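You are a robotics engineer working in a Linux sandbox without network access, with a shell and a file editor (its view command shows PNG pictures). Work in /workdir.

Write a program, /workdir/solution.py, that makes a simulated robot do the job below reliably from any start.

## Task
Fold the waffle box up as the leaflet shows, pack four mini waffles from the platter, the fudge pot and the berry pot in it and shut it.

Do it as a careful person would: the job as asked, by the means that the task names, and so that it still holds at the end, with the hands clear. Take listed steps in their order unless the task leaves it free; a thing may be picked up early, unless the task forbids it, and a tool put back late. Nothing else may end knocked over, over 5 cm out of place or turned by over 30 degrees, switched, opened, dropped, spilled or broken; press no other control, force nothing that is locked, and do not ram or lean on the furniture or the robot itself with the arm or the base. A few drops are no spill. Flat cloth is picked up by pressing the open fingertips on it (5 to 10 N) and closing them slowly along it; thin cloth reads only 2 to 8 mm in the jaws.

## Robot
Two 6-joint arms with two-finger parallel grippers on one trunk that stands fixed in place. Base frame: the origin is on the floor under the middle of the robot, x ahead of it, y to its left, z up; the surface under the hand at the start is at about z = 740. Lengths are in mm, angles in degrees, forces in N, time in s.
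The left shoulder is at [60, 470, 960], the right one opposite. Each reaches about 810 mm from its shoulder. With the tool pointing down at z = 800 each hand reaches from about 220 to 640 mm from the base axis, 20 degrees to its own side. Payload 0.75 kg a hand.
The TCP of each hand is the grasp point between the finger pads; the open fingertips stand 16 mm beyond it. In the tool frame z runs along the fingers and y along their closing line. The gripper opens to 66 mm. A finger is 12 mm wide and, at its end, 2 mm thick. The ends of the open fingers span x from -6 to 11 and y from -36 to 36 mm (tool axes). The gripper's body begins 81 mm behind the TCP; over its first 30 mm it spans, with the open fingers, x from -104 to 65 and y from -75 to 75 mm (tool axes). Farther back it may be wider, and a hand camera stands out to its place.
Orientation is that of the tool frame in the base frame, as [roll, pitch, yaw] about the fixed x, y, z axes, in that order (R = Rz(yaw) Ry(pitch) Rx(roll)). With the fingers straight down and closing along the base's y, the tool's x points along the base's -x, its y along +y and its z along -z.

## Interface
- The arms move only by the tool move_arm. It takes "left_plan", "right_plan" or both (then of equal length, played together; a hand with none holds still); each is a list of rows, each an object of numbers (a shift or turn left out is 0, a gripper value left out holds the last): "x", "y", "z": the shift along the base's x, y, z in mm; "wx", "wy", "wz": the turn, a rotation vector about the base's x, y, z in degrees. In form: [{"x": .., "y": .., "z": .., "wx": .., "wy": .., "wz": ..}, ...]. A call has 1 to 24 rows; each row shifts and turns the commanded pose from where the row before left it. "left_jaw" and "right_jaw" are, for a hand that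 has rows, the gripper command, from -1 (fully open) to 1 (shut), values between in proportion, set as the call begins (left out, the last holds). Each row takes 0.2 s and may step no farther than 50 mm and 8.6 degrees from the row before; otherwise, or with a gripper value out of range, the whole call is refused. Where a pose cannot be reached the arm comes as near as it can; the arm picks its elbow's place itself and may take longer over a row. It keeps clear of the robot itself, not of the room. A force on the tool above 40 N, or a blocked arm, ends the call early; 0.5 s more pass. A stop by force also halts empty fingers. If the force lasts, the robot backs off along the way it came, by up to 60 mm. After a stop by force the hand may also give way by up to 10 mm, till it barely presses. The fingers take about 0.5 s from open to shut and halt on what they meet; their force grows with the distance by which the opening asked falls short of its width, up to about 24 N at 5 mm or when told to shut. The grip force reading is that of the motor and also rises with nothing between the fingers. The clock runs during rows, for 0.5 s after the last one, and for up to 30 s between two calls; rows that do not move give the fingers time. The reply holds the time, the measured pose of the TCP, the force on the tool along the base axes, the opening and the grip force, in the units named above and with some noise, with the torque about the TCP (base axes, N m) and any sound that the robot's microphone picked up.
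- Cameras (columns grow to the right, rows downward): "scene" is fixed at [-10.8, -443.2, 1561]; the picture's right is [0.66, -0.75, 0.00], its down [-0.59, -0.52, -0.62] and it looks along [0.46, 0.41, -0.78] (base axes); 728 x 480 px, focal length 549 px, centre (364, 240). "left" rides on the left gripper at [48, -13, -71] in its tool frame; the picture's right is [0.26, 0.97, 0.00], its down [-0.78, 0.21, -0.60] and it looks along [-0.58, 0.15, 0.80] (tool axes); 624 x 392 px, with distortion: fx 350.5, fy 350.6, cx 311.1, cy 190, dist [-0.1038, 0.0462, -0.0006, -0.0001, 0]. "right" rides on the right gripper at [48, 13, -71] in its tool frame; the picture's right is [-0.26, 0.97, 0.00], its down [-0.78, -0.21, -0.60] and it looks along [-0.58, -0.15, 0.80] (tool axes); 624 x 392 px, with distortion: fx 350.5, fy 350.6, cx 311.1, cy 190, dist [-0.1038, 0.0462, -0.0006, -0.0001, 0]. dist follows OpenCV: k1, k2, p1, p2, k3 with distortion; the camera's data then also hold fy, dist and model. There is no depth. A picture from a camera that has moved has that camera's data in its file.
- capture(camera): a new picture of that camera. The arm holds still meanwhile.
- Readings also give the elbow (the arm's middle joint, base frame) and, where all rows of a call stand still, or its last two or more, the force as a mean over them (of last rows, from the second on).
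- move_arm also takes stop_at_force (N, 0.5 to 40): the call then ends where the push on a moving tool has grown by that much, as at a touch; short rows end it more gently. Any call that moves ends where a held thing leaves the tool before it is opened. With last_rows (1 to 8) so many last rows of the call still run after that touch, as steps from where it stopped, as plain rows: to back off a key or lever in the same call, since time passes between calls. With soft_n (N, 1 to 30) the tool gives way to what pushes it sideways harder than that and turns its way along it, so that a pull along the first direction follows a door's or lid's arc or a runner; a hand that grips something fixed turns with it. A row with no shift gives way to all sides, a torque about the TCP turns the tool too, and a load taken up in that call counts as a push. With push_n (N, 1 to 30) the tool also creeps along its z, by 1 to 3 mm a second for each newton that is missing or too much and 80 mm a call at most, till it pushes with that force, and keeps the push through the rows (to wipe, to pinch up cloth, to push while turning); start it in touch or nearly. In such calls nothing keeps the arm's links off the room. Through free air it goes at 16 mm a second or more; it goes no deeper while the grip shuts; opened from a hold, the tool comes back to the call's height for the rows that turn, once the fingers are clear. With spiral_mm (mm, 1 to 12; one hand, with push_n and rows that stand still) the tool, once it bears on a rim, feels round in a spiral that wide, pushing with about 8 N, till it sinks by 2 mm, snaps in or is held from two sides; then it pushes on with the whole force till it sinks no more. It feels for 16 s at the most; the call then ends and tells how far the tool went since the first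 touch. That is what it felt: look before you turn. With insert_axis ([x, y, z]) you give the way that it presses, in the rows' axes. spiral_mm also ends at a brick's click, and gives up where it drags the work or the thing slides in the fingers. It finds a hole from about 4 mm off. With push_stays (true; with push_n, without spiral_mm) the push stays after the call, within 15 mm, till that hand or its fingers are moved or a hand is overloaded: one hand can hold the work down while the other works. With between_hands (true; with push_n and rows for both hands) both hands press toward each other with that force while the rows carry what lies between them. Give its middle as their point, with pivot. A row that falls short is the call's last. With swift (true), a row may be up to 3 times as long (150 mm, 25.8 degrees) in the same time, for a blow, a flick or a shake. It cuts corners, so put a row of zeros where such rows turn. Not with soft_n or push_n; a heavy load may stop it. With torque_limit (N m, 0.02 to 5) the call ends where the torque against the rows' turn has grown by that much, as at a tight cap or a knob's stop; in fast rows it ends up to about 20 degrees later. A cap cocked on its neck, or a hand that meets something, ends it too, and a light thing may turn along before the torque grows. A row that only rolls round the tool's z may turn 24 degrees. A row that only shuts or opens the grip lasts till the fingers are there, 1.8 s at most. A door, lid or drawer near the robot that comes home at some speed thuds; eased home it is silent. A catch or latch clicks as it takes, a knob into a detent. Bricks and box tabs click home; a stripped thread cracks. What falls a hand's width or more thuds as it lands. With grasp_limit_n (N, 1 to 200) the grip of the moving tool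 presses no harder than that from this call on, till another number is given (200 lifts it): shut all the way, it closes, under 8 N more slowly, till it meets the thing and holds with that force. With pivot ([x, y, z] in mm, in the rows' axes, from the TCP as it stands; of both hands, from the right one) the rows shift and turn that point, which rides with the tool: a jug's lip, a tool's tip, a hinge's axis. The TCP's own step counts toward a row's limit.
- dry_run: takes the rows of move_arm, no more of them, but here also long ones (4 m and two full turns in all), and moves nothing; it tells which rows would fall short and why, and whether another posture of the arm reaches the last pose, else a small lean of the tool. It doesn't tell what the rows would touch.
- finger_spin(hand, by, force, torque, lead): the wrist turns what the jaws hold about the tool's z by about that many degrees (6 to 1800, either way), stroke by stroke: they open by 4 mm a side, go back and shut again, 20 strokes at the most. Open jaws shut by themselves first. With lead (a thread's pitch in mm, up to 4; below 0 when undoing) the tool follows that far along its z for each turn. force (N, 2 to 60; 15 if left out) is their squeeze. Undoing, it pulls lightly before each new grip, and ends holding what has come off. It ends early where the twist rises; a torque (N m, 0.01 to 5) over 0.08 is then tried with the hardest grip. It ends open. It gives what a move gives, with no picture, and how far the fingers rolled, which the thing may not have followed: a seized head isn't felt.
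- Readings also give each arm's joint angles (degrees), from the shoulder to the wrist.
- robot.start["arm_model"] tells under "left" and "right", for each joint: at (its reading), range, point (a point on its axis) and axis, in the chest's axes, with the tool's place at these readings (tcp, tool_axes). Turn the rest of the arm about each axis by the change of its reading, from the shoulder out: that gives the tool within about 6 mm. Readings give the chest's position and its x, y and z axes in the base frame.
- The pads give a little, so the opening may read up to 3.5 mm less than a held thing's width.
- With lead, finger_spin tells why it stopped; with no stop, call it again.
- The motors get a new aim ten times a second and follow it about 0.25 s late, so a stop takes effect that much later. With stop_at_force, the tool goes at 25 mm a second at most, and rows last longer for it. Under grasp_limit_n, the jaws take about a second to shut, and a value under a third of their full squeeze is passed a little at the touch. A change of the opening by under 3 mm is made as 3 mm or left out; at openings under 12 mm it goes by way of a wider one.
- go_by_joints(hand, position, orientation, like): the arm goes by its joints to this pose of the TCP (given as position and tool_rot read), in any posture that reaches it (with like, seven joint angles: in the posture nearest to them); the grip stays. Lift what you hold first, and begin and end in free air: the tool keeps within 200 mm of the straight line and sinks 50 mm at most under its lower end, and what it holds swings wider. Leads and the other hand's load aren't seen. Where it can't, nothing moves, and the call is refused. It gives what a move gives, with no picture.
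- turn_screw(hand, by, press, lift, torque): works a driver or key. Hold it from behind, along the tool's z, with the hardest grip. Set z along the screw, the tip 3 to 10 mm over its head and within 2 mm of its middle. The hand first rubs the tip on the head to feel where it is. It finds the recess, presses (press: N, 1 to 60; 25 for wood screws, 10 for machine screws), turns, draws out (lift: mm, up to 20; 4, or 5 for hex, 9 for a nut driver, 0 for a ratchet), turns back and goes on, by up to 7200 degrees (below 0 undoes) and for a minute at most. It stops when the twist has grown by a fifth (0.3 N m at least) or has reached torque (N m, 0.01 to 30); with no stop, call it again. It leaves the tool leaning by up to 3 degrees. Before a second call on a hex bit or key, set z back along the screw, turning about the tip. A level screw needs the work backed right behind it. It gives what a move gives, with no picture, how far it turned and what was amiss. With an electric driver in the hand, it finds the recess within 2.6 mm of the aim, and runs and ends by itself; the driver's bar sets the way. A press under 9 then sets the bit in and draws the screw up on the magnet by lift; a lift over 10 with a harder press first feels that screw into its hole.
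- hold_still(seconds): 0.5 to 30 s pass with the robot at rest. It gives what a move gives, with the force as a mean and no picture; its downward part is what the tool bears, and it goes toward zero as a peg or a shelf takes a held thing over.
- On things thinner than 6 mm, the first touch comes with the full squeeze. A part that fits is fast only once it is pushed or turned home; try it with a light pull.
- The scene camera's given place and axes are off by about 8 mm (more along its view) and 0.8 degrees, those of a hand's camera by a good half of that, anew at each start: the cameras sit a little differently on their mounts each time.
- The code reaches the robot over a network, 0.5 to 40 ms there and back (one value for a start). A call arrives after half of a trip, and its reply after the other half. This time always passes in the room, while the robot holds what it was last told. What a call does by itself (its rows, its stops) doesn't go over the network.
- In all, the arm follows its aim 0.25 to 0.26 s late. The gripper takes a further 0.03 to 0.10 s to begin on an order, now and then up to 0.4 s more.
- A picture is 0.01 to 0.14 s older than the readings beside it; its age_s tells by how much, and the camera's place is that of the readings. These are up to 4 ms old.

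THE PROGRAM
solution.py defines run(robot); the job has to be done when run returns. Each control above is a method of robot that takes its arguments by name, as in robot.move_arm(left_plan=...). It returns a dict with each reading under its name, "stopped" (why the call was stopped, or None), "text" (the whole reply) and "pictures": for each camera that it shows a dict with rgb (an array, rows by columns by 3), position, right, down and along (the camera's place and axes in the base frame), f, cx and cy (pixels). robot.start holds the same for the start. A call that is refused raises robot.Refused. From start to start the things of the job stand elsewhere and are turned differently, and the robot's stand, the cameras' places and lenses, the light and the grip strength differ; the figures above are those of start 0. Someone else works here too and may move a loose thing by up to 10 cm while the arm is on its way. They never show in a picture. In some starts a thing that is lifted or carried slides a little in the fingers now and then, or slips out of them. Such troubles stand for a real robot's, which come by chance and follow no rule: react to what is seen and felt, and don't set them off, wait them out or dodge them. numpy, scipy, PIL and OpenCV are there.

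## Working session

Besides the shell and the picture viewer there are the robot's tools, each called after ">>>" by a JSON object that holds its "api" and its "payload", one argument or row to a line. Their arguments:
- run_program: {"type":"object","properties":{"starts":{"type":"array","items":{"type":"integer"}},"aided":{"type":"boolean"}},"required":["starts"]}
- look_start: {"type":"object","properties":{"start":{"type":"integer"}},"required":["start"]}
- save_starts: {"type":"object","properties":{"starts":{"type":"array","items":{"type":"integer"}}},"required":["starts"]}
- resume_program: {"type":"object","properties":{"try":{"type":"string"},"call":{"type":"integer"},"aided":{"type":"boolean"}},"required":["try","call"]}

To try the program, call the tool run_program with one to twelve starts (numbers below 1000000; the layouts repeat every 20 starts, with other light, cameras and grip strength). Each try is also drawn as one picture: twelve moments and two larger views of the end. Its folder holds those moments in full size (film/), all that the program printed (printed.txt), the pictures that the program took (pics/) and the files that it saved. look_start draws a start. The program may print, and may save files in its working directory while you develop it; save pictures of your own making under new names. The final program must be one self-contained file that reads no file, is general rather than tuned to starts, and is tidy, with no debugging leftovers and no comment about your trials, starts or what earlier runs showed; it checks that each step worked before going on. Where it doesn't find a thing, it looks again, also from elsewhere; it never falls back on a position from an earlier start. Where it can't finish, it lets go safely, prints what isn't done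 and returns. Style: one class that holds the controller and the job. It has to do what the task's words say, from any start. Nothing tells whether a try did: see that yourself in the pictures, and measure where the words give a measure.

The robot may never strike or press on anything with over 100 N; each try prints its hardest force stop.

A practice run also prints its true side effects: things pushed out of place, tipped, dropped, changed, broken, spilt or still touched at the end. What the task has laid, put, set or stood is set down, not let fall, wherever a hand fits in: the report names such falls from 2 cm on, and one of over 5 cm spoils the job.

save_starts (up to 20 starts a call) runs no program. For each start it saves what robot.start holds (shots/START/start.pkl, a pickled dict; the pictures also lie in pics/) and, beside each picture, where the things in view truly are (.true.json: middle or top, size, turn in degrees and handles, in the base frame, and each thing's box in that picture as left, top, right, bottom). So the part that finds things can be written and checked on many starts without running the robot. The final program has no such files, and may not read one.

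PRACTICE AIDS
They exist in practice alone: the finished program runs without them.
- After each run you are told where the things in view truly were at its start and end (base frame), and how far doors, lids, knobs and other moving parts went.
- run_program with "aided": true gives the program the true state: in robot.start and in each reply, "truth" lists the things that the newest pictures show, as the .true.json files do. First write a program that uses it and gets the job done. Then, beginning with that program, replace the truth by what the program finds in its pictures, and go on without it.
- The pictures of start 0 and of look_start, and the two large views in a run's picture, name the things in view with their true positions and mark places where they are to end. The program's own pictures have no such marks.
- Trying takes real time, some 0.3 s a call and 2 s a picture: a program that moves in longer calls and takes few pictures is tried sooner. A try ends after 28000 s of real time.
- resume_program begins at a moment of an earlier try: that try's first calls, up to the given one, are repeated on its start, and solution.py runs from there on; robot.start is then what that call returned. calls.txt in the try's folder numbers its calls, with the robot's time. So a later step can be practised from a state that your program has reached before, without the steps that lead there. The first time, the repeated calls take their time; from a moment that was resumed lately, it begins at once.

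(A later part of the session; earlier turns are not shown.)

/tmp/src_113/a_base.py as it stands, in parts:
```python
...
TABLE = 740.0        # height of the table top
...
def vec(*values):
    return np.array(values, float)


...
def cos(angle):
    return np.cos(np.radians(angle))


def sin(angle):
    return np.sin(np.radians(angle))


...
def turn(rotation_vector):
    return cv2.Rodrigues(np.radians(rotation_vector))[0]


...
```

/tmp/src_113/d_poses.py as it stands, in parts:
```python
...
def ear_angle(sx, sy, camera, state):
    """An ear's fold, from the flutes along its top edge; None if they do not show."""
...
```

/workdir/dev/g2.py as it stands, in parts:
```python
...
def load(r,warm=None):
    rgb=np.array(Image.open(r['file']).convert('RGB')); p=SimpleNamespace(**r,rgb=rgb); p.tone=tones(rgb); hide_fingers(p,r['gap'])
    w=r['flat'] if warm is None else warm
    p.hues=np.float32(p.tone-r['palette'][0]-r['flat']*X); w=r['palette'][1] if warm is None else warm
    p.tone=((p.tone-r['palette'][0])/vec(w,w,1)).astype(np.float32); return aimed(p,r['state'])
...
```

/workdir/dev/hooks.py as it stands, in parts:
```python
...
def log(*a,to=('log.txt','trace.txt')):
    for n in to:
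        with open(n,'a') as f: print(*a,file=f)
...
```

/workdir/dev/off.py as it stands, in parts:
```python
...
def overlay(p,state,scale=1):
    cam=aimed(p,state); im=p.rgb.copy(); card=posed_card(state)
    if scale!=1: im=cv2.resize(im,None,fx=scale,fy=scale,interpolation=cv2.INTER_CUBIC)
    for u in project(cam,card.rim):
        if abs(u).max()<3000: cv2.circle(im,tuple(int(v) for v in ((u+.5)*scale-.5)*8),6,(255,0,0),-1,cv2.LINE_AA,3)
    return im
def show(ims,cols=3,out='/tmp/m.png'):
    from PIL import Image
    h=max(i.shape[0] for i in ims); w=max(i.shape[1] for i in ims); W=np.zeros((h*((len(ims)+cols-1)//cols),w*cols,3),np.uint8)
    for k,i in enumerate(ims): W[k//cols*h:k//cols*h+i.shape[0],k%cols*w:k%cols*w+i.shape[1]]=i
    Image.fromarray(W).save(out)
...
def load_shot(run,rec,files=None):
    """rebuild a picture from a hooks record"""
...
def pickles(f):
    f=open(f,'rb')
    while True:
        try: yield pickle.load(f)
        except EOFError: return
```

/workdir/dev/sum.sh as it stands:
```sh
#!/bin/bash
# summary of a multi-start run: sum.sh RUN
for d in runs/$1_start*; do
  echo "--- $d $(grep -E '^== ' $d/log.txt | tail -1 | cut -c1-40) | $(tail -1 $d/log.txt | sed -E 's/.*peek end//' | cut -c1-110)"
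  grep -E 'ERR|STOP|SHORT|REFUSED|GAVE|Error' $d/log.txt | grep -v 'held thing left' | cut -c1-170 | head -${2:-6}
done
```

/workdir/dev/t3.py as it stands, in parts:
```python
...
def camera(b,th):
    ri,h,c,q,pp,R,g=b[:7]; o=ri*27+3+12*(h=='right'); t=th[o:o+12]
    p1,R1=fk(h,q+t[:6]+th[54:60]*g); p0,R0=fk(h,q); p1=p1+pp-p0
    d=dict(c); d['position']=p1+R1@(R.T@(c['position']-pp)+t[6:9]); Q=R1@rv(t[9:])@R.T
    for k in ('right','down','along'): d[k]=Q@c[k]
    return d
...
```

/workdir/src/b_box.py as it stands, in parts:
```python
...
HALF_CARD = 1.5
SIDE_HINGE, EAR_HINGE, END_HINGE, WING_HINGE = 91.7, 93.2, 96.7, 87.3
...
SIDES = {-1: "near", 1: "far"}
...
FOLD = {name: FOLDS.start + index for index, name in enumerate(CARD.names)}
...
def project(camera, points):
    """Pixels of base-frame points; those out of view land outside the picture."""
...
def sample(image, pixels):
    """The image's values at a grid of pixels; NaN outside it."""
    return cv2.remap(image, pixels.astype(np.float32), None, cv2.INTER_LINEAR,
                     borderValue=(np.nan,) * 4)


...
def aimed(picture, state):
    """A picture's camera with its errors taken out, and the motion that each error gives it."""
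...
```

```bash
cd /workdir && rm -rf /tmp/src_119 && cp -r src /tmp/src_119; bash dev/sum.sh 119; for d in runs/119_start*; do echo $d $(awk '/^== 5/{f=1;next} /^== 6/{f=0} f' $d/log.txt | grep -oE '(top|in|fw)=[-0-9]+/[-0-9]+|look' | tr '\n' ' '); done
```

```text
--- runs/119_start102 == 6 #319 t688 roll the inner wall over |  ([389.0, 70.0], 4.0, 0) Nbe=-8 Fbe=-8
  #352 STOP stopped in row 17 (right hand): the arm was blocked (hand on something outside);
ERR roll_inner_wall:1344 move:888 follow:881 play:1813 play:861 carry_on:816 stopped in row 17 (right hand): the arm was blocked (hand on something outside); the comma
  #405 STOP stopped in row 16 (right hand): the arm was blocked (hand on something outside);
ERR roll_inner_wall:1344 move:888 follow:881 play:1813 play:861 carry_on:816 stopped in row 16 (right hand): the arm was blocked (hand on something outside); the comma
  #456 STOP stopped in row 16 (right hand): the arm was blocked (hand on something outside);
ERR roll_inner_wall:1344 move:888 follow:881 play:1813 play:861 carry_on:816 stopped in row 16 (right hand): the arm was blocked (hand on something outside); the comma
--- runs/119_start113 == 20 #851 end |  None N=90 F=90 Nw=89 Fw=89 fw=90 top=90 in=90 bw=88 lid=94
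--- runs/119_start114 == 20 #867 end |  None N=90 F=89 Nw=90 Fw=90 flap=87 fw=89 top=90 in=89 bw=88 lid=93
ERR pack:1586 pick_up:1837 pick_up:1547 sight:1840 sight:1532 the waffle is no longer where it was
--- runs/119_start119 == 20 #881 end |  None N=90 F=90 Nw=90 Fw=89 flap=87 fw=89 top=88 in=91 bw=88 lid=93
--- runs/119_start120 == 20 #836 end |  None N=90 F=90 Nw=89 Fw=90 fw=90 top=86 in=94 bw=88 lid=94
--- runs/119_start121 == 6 #284 t606 roll the inner wall over |  ([390.0, 69.0], 6.0, 0) Fbe=-7
  #319 STOP stopped in row 17 (right hand): the arm was blocked (hand on something outside);
ERR roll_inner_wall:1344 move:888 follow:881 play:1813 play:861 carry_on:816 stopped in row 17 (right hand): the arm was blocked (hand on something outside); the comma
  #370 STOP stopped in row 17 (right hand): the arm was blocked (hand on something outside);
ERR roll_inner_wall:1344 move:888 follow:881 play:1813 play:861 carry_on:816 stopped in row 17 (right hand): the arm was blocked (hand on something outside); the comma
  #421 STOP stopped in row 17 (right hand): the arm was blocked (hand on something outside);
ERR roll_inner_wall:1344 move:888 follow:881 play:1813 play:861 carry_on:816 stopped in row 17 (right hand): the arm was blocked (hand on something outside); the comma
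--- runs/119_start124 == 20 #854 end |  None N=90 F=90 Nw=89 Fw=90 flap=87 fw=90 top=84 in=95 bw=88 lid=93
--- runs/119_start125 == 20 #847 end |  None N=90 F=90 Nw=89 Fw=89 flap=84 fw=90 top=92 in=89 bw=88 lid=94
--- runs/119_start126 == 20 #874 end |  ([371.0, -30.0], 2.0, 0) N=90 F=90 Nw=89 Fw=89 flap=87 fw=89 top=88 in=91 bw=88 lid=93
--- runs/119_start127 == 20 #872 end |  None N=90 F=90 Nw=89 Fw=88 flap=87 fw=89 top=87 in=92 bw=88 lid=92
ERR pack:1586 pick_up:1837 pick_up:1549 a finger meets something beside the pot
--- runs/119_start128 == 20 #920 end |  None N=90 F=90 Nw=89 Fw=90 flap=84 fw=90 top=87 in=93 bw=88 lid=94
ERR fold_ear:1267 clamp:1071 check_hold:1821 check_hold:1075 the right hand does not hold the card
ERR fold_ear:1267 clamp:1071 check_hold:1821 check_hold:1075 the right hand does not hold the card
ERR pack:1586 pick_up:1837 pick_up:1547 sight:1840 sight:1532 the waffle is no longer where it was
--- runs/119_start129 == 20 #854 end |  None N=90 F=90 Nw=89 Fw=89 flap=86 fw=89 top=90 in=90 bw=88 lid=94
runs/119_start102 look look top=2/16 in=15/0 look top=2/19 in=18/0 look top=4/30 in=30/0 look fw=50/41 top=7/69 in=58/6
runs/119_start113 look look top=11/11 look top=21/21 look fw=52/52 top=57/55
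runs/119_start114 look top=0/7 look top=12/12 look top=20/21 look fw=52/49 top=54/55
runs/119_start119 look look top=10/9 look top=19/18 look top=28/28 look fw=51/51 top=56/56
runs/119_start120 look look top=12/11 look top=21/22 look fw=50/52 top=55/54
runs/119_start121 look look top=1/14 in=16/0 look top=0/24 in=28/0 look fw=49/43 top=7/55 in=60/5
runs/119_start124 look look top=12/12 look top=21/20 look fw=52/52 top=54/52 in=2/6
runs/119_start125 look look top=12/11 look top=20/17 look top=28/25 look fw=49/48 top=57/56
runs/119_start126 look look top=12/12 look top=20/19 look look fw=47/48 top=55/52
runs/119_start127 look look top=7/15 in=10/0 look top=9/25 in=20/0 look fw=52/50 top=39/59 in=23/5
runs/119_start128 look look top=12/11 look top=20/21 look fw=49/49 top=55/37
runs/119_start129 look look top=12/12 look top=20/20 look fw=51/51 top=55/54
```

```bash
cd /workdir && for d in runs/119_start*; do echo $d $(grep -E '^      true' $d/log.txt | tail -1); done; awk '/^== 4/{f=1} /^== 5/{f=0} f' runs/119_start128/log.txt | cut -c1-200
```

```text
runs/119_start102
runs/119_start113 true m(52 35 13|0 0) m(53 -33 13|0 0) m(-53 34 13|0 0) m(-51 -35 13|1 0) f(3 36 19|-18 0) b(5 -34 19|-39 0)
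runs/119_start114 true m(52 35 13|-1 0) m(55 -32 13|-0 0) m(-49 36 13|-1 0) m(-51 -31 13|-1 0) f(7 -32 19|13 0) b(4 35 19|-9 0)
runs/119_start119 true m(54 35 13|-1 0) m(53 -32 13|-1 0) m(-52 37 13|-1 0) m(-54 -31 13|-1 0) f(5 37 19|6 0) b(4 -31 19|-14 0)
runs/119_start120 true m(53 34 13|-1 0) m(54 -33 13|0 0) m(-53 34 13|-1 0) m(-52 -34 13|-1 0) f(4 34 19|12 0) b(5 -33 19|-9 0)
runs/119_start121
runs/119_start124 true m(51 37 13|0 0) m(57 -31 13|-1 0) m(-50 35 13|-1 0) m(-50 -32 13|0 0) f(2 -31 19|-9 0) b(3 37 19|-26 0)
runs/119_start125 true m(51 33 13|-0 0) m(55 -33 13|-0 0) m(-55 33 13|-0 0) m(-48 -34 13|-0 0) f(2 34 19|15 0) b(6 -34 19|-5 0)
runs/119_start126 true m(53 35 13|-0 0) m(53 -32 13|-0 0) m(-51 36 13|-0 0) m(-50 -32 13|-0 0) f(-1 34 19|6 0) b(4 -33 19|-15 0)
runs/119_start127 true m(52 37 13|0 0) m(56 -31 13|0 0) m(-54 36 13|0 0) m(-51 -32 13|-1 0) f(2 36 19|7 0) b(5 -31 19|-13 0)
runs/119_start128 true m(51 32 13|-1 0) m(55 -35 13|-1 0) m(-51 32 13|-1 0) m(-51 -35 13|-1 0) f(6 -34 19|-6 0) b(3 33 19|-22 0)
runs/119_start129 true m(51 35 13|0 0) m(55 -32 13|0 0) m(-51 34 13|0 0) m(-50 -34 13|0 0) f(5 -31 19|5 0) b(4 36 19|-15 0)
== 4 #229 t475 fold the near front ear in
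  #232 t478 look r (358 53 -8) d(2.3 1.3 0.6|0) 208:4 
  #238 hold r gap 0.0 lag [1.2 2.  1. ]
ERR fold_ear:1267 clamp:1071 check_hold:1821 check_hold:1075 the right hand does not hold the card
  #249 t506 look  (359 53 -8) d(1.8 1.0 0.6|0) 184:4 
  #252 t510 look l (359 53 -8) d(1.7 0.9 0.6|0) 167:7 
  #258 t519 look r (359 53 -8) d(1.7 1.1 0.6|0) Nfe=-7/102 167:4 
  #264 hold r gap 0.0 lag [-0.6  0.8  0.5]
ERR fold_ear:1267 clamp:1071 check_hold:1821 check_hold:1075 the right hand does not hold the card
  #276 t546 look l (359 53 -8) d(2.6 1.5 0.6|0) 247:4 
  #279 t550 look l (358 53 -8) d(2.4 1.3 0.6|0) 164:6 
  #285 t557 look r (358 53 -8) d(2.1 0.2 0.7|0) Nfe=-7/23 169:4 
  #288 hold r gap 1.8 lag [0.5 1.  1.3]
  #290 hold r gap 2.1 lag [-2.2 -0.2 -0.1]
  #297 t607 look r (357 51 -7) d(2.2 0.7 0.5|0) Nfe=87/87 165:4 
```

```bash
cd /workdir && cat src/b_box.py
```

```text
# ------------------------------------------------------------------------- the box's card

HALF_CARD = 1.5
SIDE_HINGE, EAR_HINGE, END_HINGE, WING_HINGE = 91.7, 93.2, 96.7, 87.3
WALL, WALL_TOP, INNER_WALL, LID = 51.0, 6.8, 48.2, 183.2
SIDES = {-1: "near", 1: "far"}
ENDS = {-1: "front", 1: "back"}


def card_panels():
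    """Each panel's parent, hinge point, hinge axis and convex outlines on the flat blank."""
    def strip(y0, half0, y1, half1, middle=0):
        return [(middle - half0, y0), (middle + half0, y0),
                (middle + half1, y1), (middle - half1, y1)]

    side = [(91.7, -93.2), (142.5, -93.2), (142.5, 93.2), (91.7, 93.2)]
    ear = [(95.4, 93.2), (140.6, 93.2), (140.6, 132.5), (130.3, 152.4), (95.4, 152.4)]
    wing = [(87.3, 154), (97.7, 157.8), (107.7, 165), (116.3, 175.4), (130, 201.7),
            (130, 307.2), (87.3, 323.7)]
    tabs = [strip(-202.6, 18, -205.6, 16, middle) for middle in (-50, 50)]
    panels = {
        "floor": (None, -END_HINGE * Y, X, [strip(-96.7, 91.7, 96.7, 91.7)]),
        "front wall": ("floor", -END_HINGE * Y, -X, [strip(-96.7, 93, -147.6, 93)]),
        "wall top": ("front wall", -147.6 * Y, -X, [strip(-147.6, 89, -154.4, 89)]),
        "inner wall": ("wall top", -154.4 * Y, -X, [strip(-154.4, 88.8, -202.6, 86)] + tabs),
        "back wall": ("floor", END_HINGE * Y, X, [strip(96.7, 91.5, 147.8, 91.5)]),
        "lid": ("back wall", 147.8 * Y, X, [strip(147.8, 87.3, 331, 87.3)]),
        "flap": ("lid", 331 * Y, X, [strip(331, 82.3, 374, 70.4)])}
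    for sx, which in SIDES.items():
        panels[f"{which} side"] = ("floor", sx * SIDE_HINGE * X, -sx * Y, [side * vec(sx, 1)])
        panels[f"{which} wing"] = ("lid", sx * WING_HINGE * X, -sx * Y, [wing * vec(sx, 1)])
        for sy, end in ENDS.items():
            panels[f"{which} {end} ear"] = (f"{which} side", sy * EAR_HINGE * Y, sy * X,
                                            [ear * vec(sx, sy)])
    return panels


def card_model():
    """The panels as convex plates (bounding planes) with points along their rims."""
    panels = card_panels()
    names = list(panels)
    carried = np.eye(len(names), dtype=bool)
    planes, plate_panel, rim = [], [], []
    for index, (parent, _, _, outlines) in enumerate(panels.values()):
        if parent:
            carried[index] |= carried[names.index(parent)]
        for outline in outlines:
            corners = np.c_[outline, np.zeros(len(outline))]
            faces = [(*Z, HALF_CARD), (*-Z, HALF_CARD)]
            for a, b in zip(corners, np.roll(corners, -1, 0)):
                out = unit(np.cross(b - a, Z))
                out *= np.sign(out @ (a - corners.mean(0)))
                faces.append((*out, out @ a))
                count = int(np.linalg.norm(b - a) / 5.5)
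                rim += [(index, *(a + (b - a) * (k + 0.5) / count), *out) for k in range(count)]
            planes.append(faces + faces[:9 - len(faces)][:1] * (9 - len(faces)))
            plate_panel.append(index)
    rim = np.array(rim)
    return SimpleNamespace(panels=panels, names=names, carried=carried, planes=np.array(planes),
                           plate_panel=plate_panel, rim_panel=rim[:, 0].astype(int),
                           rim=rim[:, 1:4], rim_out=rim[:, 4:])


CARD = card_model()

# The state that the pictures are fitted with: the box's x, y and yaw, its folds, and the errors
# of the scene camera (shift, turn) and of each arm (its footing's shift and tilt, its six
# joints, its camera's shift and turn).
BOX = slice(0, 3)
FOLDS = slice(3, 3 + len(CARD.names))
FOLD = {name: FOLDS.start + index for index, name in enumerate(CARD.names)}
ERRORS = {SCENE: slice(FOLDS.stop, FOLDS.stop + 6), LEFT: slice(FOLDS.stop + 6, FOLDS.stop + 23),
          RIGHT: slice(FOLDS.stop + 23, FOLDS.stop + 40)}
STATE_SIZE = FOLDS.stop + 40
SCENE_SPREAD = (8, 8, 12, 0.8, 0.8, 0.8)
ARM_SPREAD = (3, 3, 3, 0.6, 0.6, 1, 0.6, 0.6, 3, 2, 3, 4, 4, 4, 0.5, 0.5, 0.5)


def posed_card(state):
    """The card in the base frame, with the motion that each entry of the state gives it."""
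    origin = vec(state[0], state[1], TABLE + HALF_CARD)
    frames = {None: (turn(state[2] * Z), origin)}
    twists = [np.r_[0 * X, X], np.r_[0 * Y, Y], twist(Z, origin)]
    for name, (parent, point, axis, _) in CARD.panels.items():
        axes, shift = frames[parent]
        folded = axes @ turn(state[FOLD[name]] * axis)
        frames[name] = (folded, shift + (axes - folded) @ point)
        twists.append(twist(axes @ axis, shift + axes @ point))
    axes, shift = (np.array([frames[name][k] for name in CARD.names]) for k in (0, 1))
    normals = np.einsum("pij,pkj->pki", axes[CARD.plate_panel], CARD.planes[..., :3])
    own = axes[CARD.rim_panel]
    return SimpleNamespace(
        twists=np.array(twists), normals=normals,
        offsets=CARD.planes[..., 3] + np.einsum("pki,pi->pk", normals, shift[CARD.plate_panel]),
        rim=np.einsum("nij,nj->ni", own, CARD.rim) + shift[CARD.rim_panel],
        out=np.einsum("nij,nj->ni", own, CARD.rim_out), up=own[:, :, 2])


def hits_card(card, eye, points):
    """Which of the rays from `eye` through `points` meet the card."""
    room = (card.offsets - card.normals @ eye).T[:, :, None].astype(np.float32)
    speed = (card.normals.transpose(1, 0, 2) @ (points - eye).T + 1e-9).astype(np.float32)
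    time = room / speed
    return (np.where(speed < 0, time, 0).max(0) < np.where(speed > 0, time, 1e9).min(0)).any(0)


# ------------------------------------------------------------------------------- pictures

USUAL_PALETTE = vec(-0.23, -0.11, 5.05), 0.45


def project(camera, points):
    """Pixels of base-frame points; those out of view land outside the picture."""
    local = (points - camera.eye) @ camera.axes
    flat = local[..., :2] / np.maximum(local[..., 2:], 1e-3)
    radius = (flat ** 2).sum(-1, keepdims=True).clip(0, 2)
    k1, k2, p1, p2, k3 = camera.distortion
    gain = 1 + radius * (k1 + radius * (k2 + radius * k3)) + 2 * flat @ [[p2], [p1]]
    return (camera.centre + camera.focal * (flat * gain + radius * [p2, p1])).clip(-1e4, 1e4)


def sample(image, pixels):
    """The image's values at a grid of pixels; NaN outside it."""
    return cv2.remap(image, pixels.astype(np.float32), None, cv2.INTER_LINEAR,
                     borderValue=(np.nan,) * 4)


def table_grid(x_range, y_range, step, height=0):
    xs, ys = np.meshgrid(np.arange(*x_range, step), np.arange(*y_range, step), indexing="ij")
    return np.stack([xs, ys, np.full(xs.shape, TABLE + height)], -1).astype(float)


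def tones(rgb):
    """Redness, blueness and brightness of each pixel, as logarithms."""
    red, green, blue = np.log(cv2.GaussianBlur(rgb.astype(np.float32), (0, 0), 0.7) + 3).T
    return np.ascontiguousarray(np.stack([red - green, blue - green, (red + green) / 2]).T)


def hide_fingers(picture, gap):
    """Blank out the fingers in a hand camera's picture: they mirror the colours around them."""
    arm = linkage(picture.name, picture.joints)
    for side in (-1, 1):
        corners = [(x, side * (gap / 2 + y), z) for xs, ys, z in FINGER for x in xs for y in ys]
        pixels = project(picture, arm.tcp + corners @ arm.tool.T).astype(np.int32)
        cv2.fillConvexPoly(picture.tone, cv2.convexHull(pixels), (np.nan,) * 3)


def palette(camera, last):
    """The green table's tone and how much warmer the card is; if hidden, as in `last`."""
    seen = sample(camera.tone, project(camera, table_grid((300, 700), (-520, 520), 4)))
    lit = seen[seen[..., 2] > 4.2]
    if len(lit) < 300 or (greenest := np.sort(lit[:, 0])[299]) > -0.05:
        return last
    table = np.median(lit[lit[:, 0] < min(greenest + 0.16, -0.04)], 0)
    warmth = (seen - table) @ (X - Y)
    card = warmth[(warmth > 0.27) & (warmth < 0.75)]
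    return table, np.median(card) if len(card) > 300 else last[1]


def card_and_table(tone):
    """Warmth (0 on the table, 1 on the card), and which tones are card and which table."""
    red, blue, bright = np.moveaxis(tone, -1, 0)
    warmth = red - blue
    return (warmth, (warmth > 0.62) & (warmth < 2.2) & (bright > -1.1),
            (warmth < 0.28) & (red < 0.24) & (bright > -0.75))


def outline_offsets(card, camera, reach):
    """Seek the card's outline against the table within `reach` of where the model has it."""
    view = camera.eye - card.rim
    face = np.where(((view * card.up).sum(1) > 0) != ((view * card.out).sum(1) > 0), 1, -1)
    up = card.up * face[:, None]
    points = card.rim + HALF_CARD * up
    across = unit(np.cross(view, np.cross(card.up, card.out)))
    across *= np.sign((across * (card.out + up)).sum(1))[:, None]
    pixel = np.linalg.norm(view, axis=1) / camera.focal[0]
    pixels = project(camera, points)
    index = np.flatnonzero((np.abs(pixels - camera.centre) < camera.centre + 10).all(1))
    for distance in (0.5, 4):
        beside = points[index] + distance * pixel[index, None] * across[index]
        index = index[~hits_card(card, camera.eye, beside)]
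    if len(index) < 2:
        return None
    points, across, pixel, pixels = points[index], across[index], pixel[index], pixels[index]
    direction = project(camera, points + across * pixel[:, None]) - pixels
    limit = np.clip(reach / pixel, 2, 60)
    margin, half = 3, int(limit.max()) + 4
    offsets = np.arange(-half, half + 1.0)
    lines = sample(camera.tone, pixels[:, None] + offsets[:, None] * direction[:, None])
    warmth, is_card, is_table = card_and_table(lines)
    at = np.arange(margin - 1, len(offsets) - margin)
    inside, outside = at - margin + 1, at + margin
    level = (warmth[:, inside] + warmth[:, outside]) / 2
    above, below = warmth[:, at] - level, warmth[:, at + 1] - level
    crossing = is_card[:, inside] & is_table[:, outside] & (above >= 0) & (below < 0)
    place = np.where(crossing, offsets[at] + above / np.where(crossing, above - below, 1), 1e3)
    offset = place[np.arange(len(index)), np.abs(place).argmin(1)]
    found = np.abs(offset) <= limit
    ray = points - camera.eye
    over_table = camera.eye[0] + ray[:, 0] * (TABLE - camera.eye[2]) / ray[:, 2] > TABLE_EDGE
    return SimpleNamespace(
        panel=CARD.rim_panel[index], offset=offset * pixel, found=found,
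        noise=np.hypot(0.4 * pixel, 0.4), lever=np.c_[np.cross(points, across), across],
        wrong=~found & (is_table[:, half - margin] | is_card[:, half + margin] & over_table))


def aimed(picture, state):
    """A picture's camera with its errors taken out, and the motion that each error gives it."""
    error = state[ERRORS[picture.name]]
    if picture.name == SCENE:
        carrier, twists, eye, axes = np.eye(3), [], picture.eye, picture.axes
    else:
        read = linkage(picture.name, picture.joints)
        arm = linkage(picture.name, picture.joints + error[5:11], error)
        carrier, twists = arm.tool, [np.r_[0 * axis, axis] for axis in (X, Y, Z)]
        twists += [twist(axis, arm.points[0]) for axis in (X, Y)]
        twists += map(twist, arm.axes, arm.points)
        eye = arm.tcp + carrier @ read.tool.T @ (picture.eye - read.tcp)
        axes = read.tool.T @ picture.axes
    eye = eye + carrier @ error[-6:-3]
    twists += [np.r_[0 * axis, axis] for axis in carrier.T]
    twists += [twist(axis, eye) for axis in carrier.T]
    return SimpleNamespace(**{**vars(picture), "eye": eye, "twists": np.array(twists),
                              "axes": carrier @ turn(error[-3:]) @ axes})


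def fit_outline(pictures, start, expected, spread, reaches, ignored=()):
    """Fit the state to the card's outline; entries with no spread stay as they are."""
    state, free = start.copy(), spread > 0
    trusted = ~CARD.carried[:, [CARD.names.index(name) for name in ignored]].any(1)
    for reach in reaches:
        card, rows, offsets, noise = posed_card(state), [np.zeros((0, STATE_SIZE))], [[]], [[]]
        for picture in pictures:
            camera = aimed(picture, state)
            edge = outline_offsets(card, camera, reach)
            if edge:
                used = edge.found & trusted[edge.panel]
                row = np.zeros((used.sum(), STATE_SIZE))
                row[:, :FOLDS.stop] = edge.lever[used] @ card.twists.T
                row[:, FOLDS] *= CARD.carried[edge.panel[used]]
                row[:, ERRORS[picture.name]] = -edge.lever[used] @ camera.twists.T
                rows.append(row)
                offsets.append(edge.offset[used])
                noise.append(np.hypot(edge.noise[used], reach / 5))
        rows, offsets, noise = np.vstack(rows)[:, free], np.hstack(offsets), np.hstack(noise)
        stiffness, change = spread[free] ** -2, np.zeros(free.sum())
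        for _ in range(4):
            weighted = rows.T * (0.3 / (noise ** 2 + (offsets - rows @ change) ** 2))
            change = np.linalg.solve(weighted @ rows + np.diag(stiffness),
                                     weighted @ offsets + stiffness * (expected - state)[free])
        state[free] += change
    return state


def agreement(pictures, state):
    """How many points of the model's outline the pictures confirm, and how many they deny."""
    card, confirmed, denied = posed_card(state), 0.0, 0.0
    for picture in pictures:
        edge = outline_offsets(card, aimed(picture, state), 3)
        if edge:
            close = np.exp(-(edge.offset / edge.noise) ** 2 / 12)[edge.found]
            confirmed += close.sum()
            denied += edge.wrong.sum() + 0.5 * (1 - close).sum()
    return confirmed, denied


def search_table(picture, state, yaws):
    """The state with the box shifted and turned to where the picture shows its shape."""
    camera, cell = aimed(picture, state), 5
    table = table_grid((-250, 1150), (-700, 850), cell)
    _, is_card, is_table = card_and_table(sample(camera.tone, project(camera, table)))
    seen = is_card.astype(np.float32) - is_table
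    best, best_score = state, -np.inf
    for yaw in yaws:
        trial = state.copy()
        trial[2] = yaw
        around = table_grid(state[0] + vec(-420, 420), state[1] + vec(-420, 420), cell)
        shape = hits_card(posed_card(trial), camera.eye, around.reshape(-1, 3))
        shape = shape.reshape(around.shape[:2]).astype(np.uint8)
        template = 2.0 * shape - cv2.dilate(shape, np.ones((9, 9)))
        scores = cv2.matchTemplate(seen, template.astype(np.float32), cv2.TM_CCORR)
        if scores.max() > best_score:
            corner = np.unravel_index(scores.argmax(), scores.shape)
            trial[:2] += (table[corner] - around[0, 0])[:2]
            best, best_score = trial, scores.max()
    return best
```

```bash
cd /workdir && cat src/d_poses.py; cat dev/off.py; ls runs/119_start128/pics | sed -n 40,75p | tr '\n' ' '
```

```text
# ---------------------------------------------------------------------------------- poses

OPEN, SHUT = 66, 0
FULL_GRIP = 200
TIP = vec(1.5, 0, 16)             # the point between the ends of the fingers
BASE = vec(0, 0, 0)               # the base frame, raised to the table top, as x, y, yaw

# Where the box is put for each part of the work, so that the arms reach it: x, y, yaw.
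FOR_SIDES, FOR_FRONT, FOR_BACK = vec(385, 75, 0), vec(358, 50, -8), vec(385, 50, -15)
FOR_FLAP, FOR_PACKING = vec(355, 55, 5), vec(370, -30, 3)

FRONT_SCANS = {"front wall": (0, 92), "wall top": (0, 95)}

PARKED = {LEFT: (vec(330, 400, 230), leaning(-15, 0), TIP),
          RIGHT: (vec(330, -400, 230), leaning(15, 0), TIP)}

# Views that calibrate a hand: y of the point looked at, azimuth, tilt, roll and distance.
VIEWS = {
    LEFT: [(120, 5, 45, -105, 320), (240, 50, 45, -150, 240), (240, -85, 15, -15, 280),
           (0, -10, 25, 90, 320), (0, -160, 30, -120, 280), (60, -70, 40, 150, 280),
           (240, 80, 10, 30, 280)],
    RIGHT: [(-120, 100, 20, -30, 320), (-120, 145, 35, 60, 320), (0, 40, 30, -90, 320),
            (-120, -20, 40, 165, 280), (-120, -65, 30, -165, 240), (60, 10, 40, -105, 320),
            (60, 100, 40, 105, 320)]}

# The right hand's views of the goods: x, y and z of its fingertips, azimuth and tilt.
BOX_VIEWS = [(-45, 15, 170, 0, -14), (-30, -45, 230, 90, -14), (15, -75, 230, 120, -21)]
SURVEYS = [(315, -330, 230, 12, 0), (290, -230, 210, 0, 0), (290, -440, 210, 10, 0),
           (260, -330, 230, 10, -18), (430, -440, 200, 55, 0), (400, -160, 220, 15, 5),
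           (400, -400, 180, -10, 5), (330, -330, 220, 95, 0)]


def placed(pose, frame):
    """A pose given in a frame on the table, in the base frame."""
    place, axes, tip = pose
    heading = turn(frame[2] * Z)
    return vec(frame[0], frame[1], TABLE) + heading @ place, heading @ axes, tip


def backed(pose, distance):
    place, axes, tip = pose
    return place - distance * axes[:, 2], axes, tip


def view_pose(hand, target, axes, distance):
    """The pose from which the hand's camera has `target` in the middle of its picture."""
    mirror = -1 if hand == LEFT else 1
    return target, axes, vec(48, 13 * mirror, -71) + distance * vec(-0.58, -0.15 * mirror, 0.8)


def pinch_pose(hinge, out, inside, height, tilt, gap):
    """The jaws astride a panel that lies toward `out`, the inner fingertip `inside` its hinge."""
    axes = turn(tilt * np.cross(out, Z)) @ tool_axes(-Z, np.abs(out))
    return hinge - inside * out + height * Z, axes, TIP - out.sum() * gap / 2 * Y


def wall_pose(hinge, out, angle, radius):
    """The jaws on both faces of a wall that stands at `angle`, `radius` from its hinge."""
    axis = np.cross(out, Z)
    return (hinge + HALF_CARD * Z + radius * turn(angle * axis) @ out,
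            turn((angle - 90) * axis) @ tool_axes(-Z, np.abs(out)), TIP)


def ear_pose(sx, sy, angle, height):
    """The jaws, from above, on both faces of an ear that is folded by `angle`."""
    along = vec(-sx * sin(angle), sy * cos(angle), 0)
    facing = sx if sy > 0 else 1
    return (vec(sx * SIDE_HINGE, sy * EAR_HINGE, height) + 40 * along,
            tool_axes(-Z, np.cross(-Z, facing * along)), TIP)


def ear_angle(sx, sy, camera, state):
    """An ear's fold, from the flutes along its top edge; None if they do not show."""
    angles, radii = np.arange(-30.0, 121), np.arange(8.0, 58)[:, None]
    along = np.stack([-sx * sin(angles), sy * cos(angles), 0 * angles], -1)[:, None]
    edge = radii * along + np.interp(radii, (39.3, 59.2), (48.9, 38.6)) * Z
    edge = edge @ turn(sx * (state[FOLD[f"{SIDES[sx]} side"]] - 90) * Y)
    edge = (edge + vec(sx * SIDE_HINGE, sy * EAR_HINGE, HALF_CARD)) @ turn(-state[2] * Z)
    bright = sample(camera.tone, project(camera, edge + vec(*state[:2], TABLE)))[..., 2]
    ripple = np.abs(2 * bright[:, 4:-4] - bright[:, 8:] - bright[:, :-8]).clip(0, 0.5)
    ripple = np.convolve(np.nan_to_num(ripple).mean(1), np.ones(3) / 3, "same")
    return angles[ripple.argmax()] if ripple.max() > 0.2 else None


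def heading(angle):
    """A direction in the box's middle plane: 0 points toward the lid's end, 90 up."""
    return vec(0, cos(angle), sin(angle))


def profile_pose(place, slope, finger=0, lean=0):
    """The jaws in the box's middle plane, coming from `heading(slope)`.

    `finger` moves the point that is put at `place` along the closing line, toward the finger
    that is nearer the lid when the hand points down."""
    closing = heading(slope - 90)
    return place, turn(-lean * closing) @ tool_axes(-heading(slope), closing), TIP + finger * Y


def tray_pose(height, tilt=0):
    """The jaws on the finished front wall, the tray tipped forward by `tilt`."""
    return profile_pose(vec(28, -98.2, 0) + turn(tilt * X) @ vec(0, 4.9, height), 90 + tilt)


def back_hinge(tilt=0):
    return -98.2 * Y + turn(tilt * X) @ vec(0, 194.9, HALF_CARD)


def flap_pose(rise, fold, tilt=0, slope=None):
    """The jaws on the flap, folded by `fold`, when back wall and lid rise at `rise`."""
    place = back_hinge(tilt) + (WALL + LID) * heading(rise) + 22 * heading(rise + fold)
    return profile_pose(place, rise + fold if slope is None else slope, lean=15)


def wing_pose(sx, rise, fold):
    """The jaws on a wing, folded by `fold`, coming from the flap's end of the lid."""
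    along = heading(rise)
    out = sx * cos(fold) * X + sin(fold) * heading(rise + 90)
    place = back_hinge() + sx * WING_HINGE * X + 198 * along + 30 * out
    return place, tool_axes(-cos(25) * along - sin(25) * out, np.cross(out, along)), TIP


def on_front_flap(wall, top, distance):
    """A point on the outer face of the inner wall, `distance` from the front wall's top."""
    return (vec(0, -END_HINGE, HALF_CARD) + WALL * heading(180 - wall)
            + distance * heading(180 - wall - top) + HALF_CARD * heading(270 - wall - top))


def on_back(rise, distance):
    """A point on the outside of the back wall and the lid, when both rise at `rise`."""
    return back_hinge() + distance * heading(rise) + HALF_CARD * heading(rise - 90)


def on_flap(ajar, fold):
    """A point on the outside of the flap, folded by `fold`, when the lid is `ajar`."""
    along = 180 - ajar + fold
    return (back_hinge() + WALL * Z + LID * heading(180 - ajar) + 32 * heading(along)
            + HALF_CARD * heading(along - 90))


def holding_pose(kind, height, short=0):
    """The jaws on a thing that stands at `height`, or `short` of it; in the thing's frame."""
    return vec(-short, 0, height + kind.hold), leaning(0, 15), vec(3.5, 0, 16)


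# offline helpers for the real program
import sys,pickle,json,glob,time
sys.path.insert(0,'/workdir/dev')
import numpy as np
np.set_printoptions(precision=2,suppress=True,linewidth=200)
for f in sorted(glob.glob('/workdir/src/[a-d]_*.py')): exec(compile(open(f).read(),f,'exec'))
def mk(name,raw,joints=None,gap=66,last={}):
    p=SimpleNamespace(name=name,eye=vec(*raw['position']),axes=Rotation.from_matrix(np.column_stack([raw[k] for k in ('right','down','along')])).as_matrix(),focal=vec(raw['f'],raw.get('fy',raw['f'])),centre=vec(raw['cx'],raw['cy']),distortion=vec(*raw.get('dist',(0,)*5)),joints=joints,rgb=raw['rgb'])
    t=p.tone=tones(raw['rgb'])
    if name!='scene': hide_fingers(p,gap)
    table,warm=palette(p,USUAL_PALETTE); p.tone=((t-table)/vec(warm,warm,1)).astype(np.float32); p.warm=warm
    return p
def overlay(p,state,scale=1):
    cam=aimed(p,state); im=p.rgb.copy(); card=posed_card(state)
    if scale!=1: im=cv2.resize(im,None,fx=scale,fy=scale,interpolation=cv2.INTER_CUBIC)
    for u in project(cam,card.rim):
        if abs(u).max()<3000: cv2.circle(im,tuple(int(v) for v in ((u+.5)*scale-.5)*8),6,(255,0,0),-1,cv2.LINE_AA,3)
    return im
def show(ims,cols=3,out='/tmp/m.png'):
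    from PIL import Image
    h=max(i.shape[0] for i in ims); w=max(i.shape[1] for i in ims); W=np.zeros((h*((len(ims)+cols-1)//cols),w*cols,3),np.uint8)
    for k,i in enumerate(ims): W[k//cols*h:k//cols*h+i.shape[0],k%cols*w:k%cols*w+i.shape[1]]=i
    Image.fromarray(W).save(out)
from PIL import Image
def load_shot(run,rec,files=None):
    """rebuild a picture from a hooks record"""
    fs=files or sorted(glob.glob(f'/workdir/runs/{run}/pics/*_{rec["name"]}.json'))
    lines=[l.split() for l in open(f'/workdir/runs/{run}/calls.txt')]
    caps=[int(l[0]) for l in lines if l[-1]=='capture' and l[0].isdigit()]
    allp=[f for f in sorted(glob.glob(f'/workdir/runs/{run}/pics/*.png'),key=lambda f:int(f.split('/')[-1].split('_')[0])) if not f.split('/')[-1].startswith('000_')]
    f=allp[caps.index(rec['n'])-len(caps)]
    assert rec['name'] in f,(f,rec['name'])
    rgb=np.array(Image.open(f).convert('RGB'))
    p=SimpleNamespace(**rec,rgb=rgb,file=f); p.tone=tones(rgb)
    if p.name!='scene': hide_fingers(p,rec['gap'])
    table,warm=rec['palette']; p.tone=((p.tone-table)/vec(warm,warm,1)).astype(np.float32)
    return p
def pickles(f):
    f=open(f,'rb')
    while True:
        try: yield pickle.load(f)
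        except EOFError: return
059_scene.png 060_left.json 060_left.png 064_scene.json 064_scene.png 075_scene.json 075_scene.png 076_left.json 076_left.png 078_scene.json 078_scene.png 079_left.json 079_left.png 094_scene.json 094_scene.png 095_left.json 095_left.png 111_scene.json 111_scene.png 112_left.json 112_left.png 134_scene.json 134_scene.png 135_left.json 135_left.png 153_scene.json 153_scene.png 154_left.json 154_left.png 156_scene.json 156_scene.png 157_left.json 157_left.png 173_scene.json 173_scene.png 174_left.json 
```

```bash
cd /workdir && cat > dev/e1.py <<'EOF'
# collect ear pictures
exec(open('/workdir/dev/off.py').read())
import re,os
TN={(-1,-1):'left front ear',(1,-1):'right front ear',(-1,1):'left back ear',(1,1):'right back ear'}
ST={3:(1,-1),4:(-1,-1),7:(-1,1),8:(1,1)}
out=[]
for d in sorted(glob.glob('/workdir/runs/11[239]_start*')+glob.glob('/workdir/runs/103_start*')):
    run=d.split('/')[-1]; L=open(d+'/log.txt').read()
    marks=[(int(a),int(b)) for a,b in re.findall(r'^== (\d+) #(\d+)',L,re.M)]
    for lk in pickles(d+'/looks.pkl'):
        st=max([a for a,b in marks if b<lk['n']],default=0)
        if st not in ST or lk['scans']: continue
        sx,sy=ST[st]; rec=lk['shots'][-1]
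        if rec['name']!=('left' if sy>0 else 'right'): continue
        t=lk['truth'].get(TN[sx,sy],{}).get('now')
        try: p=load_shot(run,rec)
        except Exception as e: print(run,e); continue
        del p.truth; out.append((run,lk['n'],sx,sy,t,p,lk['state']))
pickle.dump(out,open('/tmp/ears.pkl','wb')); print(len(out))
EOF
python3 dev/e1.py; cat > dev/e2.py <<'EOF'
exec(open('/workdir/dev/off.py').read())
E=pickle.load(open('/tmp/ears.pkl','rb')); bad=[];errs=[];none=0
for run,n,sx,sy,t,p,state in E:
    a=ear_angle(sx,sy,aimed(p,state),state)
    if a is None: none+=1; print(run,n,sx,sy,t,a)
    elif t is None or abs(a-t)>5: print(run,n,sx,sy,t,a); bad.append(overlay(p,state))
    else: errs.append(a-t)
print(len(errs),none,np.mean(errs),np.std(errs))
if bad: show(bad[:4],2)
EOF
python3 dev/e2.py
```

```text
Traceback (most recent call last):
  File "/workdir/dev/e1.py", line 10, in <module>
    for lk in pickles(d+'/looks.pkl'):
              ~~~~~~~^^^^^^^^^^^^^^^^
  File "<string>", line 39, in pickles
FileNotFoundError: [Errno 2] No such file or directory: '/workdir/runs/103_start17/looks.pkl'
Traceback (most recent call last):
  File "/workdir/dev/e2.py", line 2, in <module>
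    E=pickle.load(open('/tmp/ears.pkl','rb')); bad=[];errs=[];none=0
                  ~~~~^^^^^^^^^^^^^^^^^^^^^^
FileNotFoundError: [Errno 2] No such file or directory: '/tmp/ears.pkl'
```

```bash
cd /workdir && sed -i "s/    for lk in pickles(d+'\/looks.pkl'):/    for lk in pickles(d+'\/looks.pkl') if os.path.exists(d+'\/looks.pkl') else []:/" dev/e1.py && python3 dev/e1.py | tail -3 && python3 dev/e2.py
```

```text
349
103_start0 265 -1 -1 -5.0 -19.0
103_start2 246 -1 -1 -6.9 -12.0
103_start21 259 -1 -1 -7.8 -17.0
103_start24 250 -1 -1 -2.8 -16.0
112_start101 256 -1 -1 -7.7 -23.0
112_start103 263 -1 -1 -6.7 -24.0
112_start103 406 -1 1 -6.8 None
112_start103 418 -1 1 None None
112_start103 440 -1 1 -6.8 None
112_start108 251 -1 -1 -7.2 -13.0
113_start113 359 -1 1 -7.6 5.0
113_start114 400 -1 -1 -6.3 -14.0
113_start115 348 -1 1 -7.2 4.0
113_start116 258 -1 -1 -6.6 -12.0
113_start117 237 -1 -1 -7.8 -14.0
113_start121 289 -1 -1 -0.8 -25.0
119_start119 376 -1 1 -8.5 7.0
119_start121 221 -1 -1 -0.9 -24.0
119_start128 232 -1 -1 -7.0 57.0
119_start128 258 -1 -1 -7.0 98.0
119_start128 285 -1 -1 -7.0 -13.0
328 3 -0.25579268292682933 1.7645985119111778
```

```bash
cd /workdir && cat > dev/e3.py <<'EOF'
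exec(open('/workdir/dev/off.py').read())
E=pickle.load(open('/tmp/ears.pkl','rb')); ims=[]
for run,n,sx,sy,t,p,state in E:
    if (run,n) in [('119_start128',232),('119_start129',None),('112_start103',406),('119_start119',376),('119_start121',221)]:
        print(run,n); ims.append(overlay(p,state))
show(ims,2)
EOF
python3 dev/e3.py
```

```text
112_start103 406
119_start119 376
119_start121 221
119_start128 232
```

View /tmp/m.png

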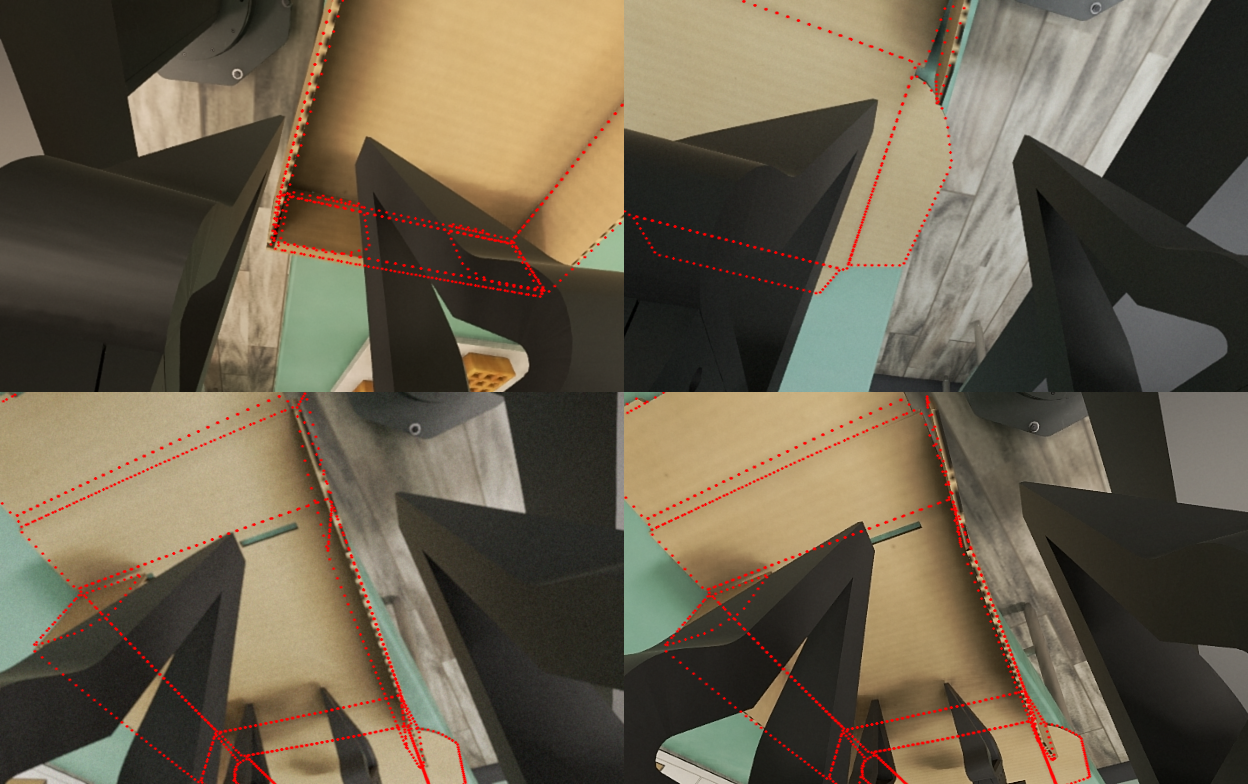

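```bash
cd /workdir && cat > dev/e4.py <<'EOF'
exec(open('/workdir/dev/off.py').read())
E=pickle.load(open('/tmp/ears.pkl','rb'))
def rip(sx, sy, camera, state):
    angles, radii = np.arange(-12.0, 121), np.arange(8.0, 58)[:, None]
    along = np.stack([-sx * sin(angles), sy * cos(angles), 0 * angles], -1)[:, None]
    edge = radii * along + np.interp(radii, (39.3, 59.2), (48.9, 38.6)) * Z
    edge = edge @ turn(sx * (state[FOLD[f"{SIDES[sx]} side"]] - 90) * Y)
    edge = (edge + vec(sx * SIDE_HINGE, sy * EAR_HINGE, HALF_CARD)) @ turn(-state[2] * Z)
    bright = sample(camera.tone, project(camera, edge + vec(*state[:2], TABLE)))[..., 2]
    return angles,np.nan_to_num(np.abs(2 * bright[:, 4:-4] - bright[:, 8:] - bright[:, :-8]).clip(0, 0.5))
R=[(run,n,t,*rip(sx,sy,aimed(p,state),state)) for run,n,sx,sy,t,p,state in E if t is not None]
for name,f in dict(mean=lambda r:r.mean(1),med=lambda r:np.median(r,1),c3=lambda r:r.clip(0,.3).mean(1),p35=lambda r:np.percentile(r,35,axis=1)).items():
    for lo,hi in((-20,30),(30,120)):
        true=[];false=[]
        for run,n,t,a,r in R:
            if not lo<t<hi: continue
            s=np.convolve(f(r),np.ones(3)/3,'same'); true.append(s[abs(a-t)<=5].max()); false.append(s[abs(a-t)>16].max())
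        true,false=np.array(true),np.array(false)
        print(name,lo,len(true),'true',np.percentile(true,[0,2,10,50]),'false',np.percentile(false,[50,90,98,100]),'wrong',(false>true).sum())
EOF
python3 dev/e4.py
```

```text
mean -20 176 true [0.   0.07 0.26 0.31] false [0.11 0.21 0.27 0.31] wrong 8
mean 30 172 true [0.21 0.25 0.29 0.33] false [0.1  0.17 0.2  0.24] wrong 0
med -20 176 true [0.   0.05 0.23 0.43] false [0.05 0.15 0.26 0.45] wrong 4
med 30 172 true [0.08 0.22 0.33 0.45] false [0.06 0.09 0.12 0.15] wrong 0
c3 -20 176 true [0.   0.07 0.18 0.21] false [0.09 0.15 0.19 0.21] wrong 8
c3 30 172 true [0.14 0.17 0.2  0.22] false [0.09 0.14 0.15 0.16] wrong 0
p35 -20 176 true [0.   0.04 0.1  0.19] false [0.03 0.08 0.16 0.18] wrong 5
p35 30 172 true [0.03 0.09 0.14 0.23] false [0.04 0.06 0.07 0.09] wrong 0
```

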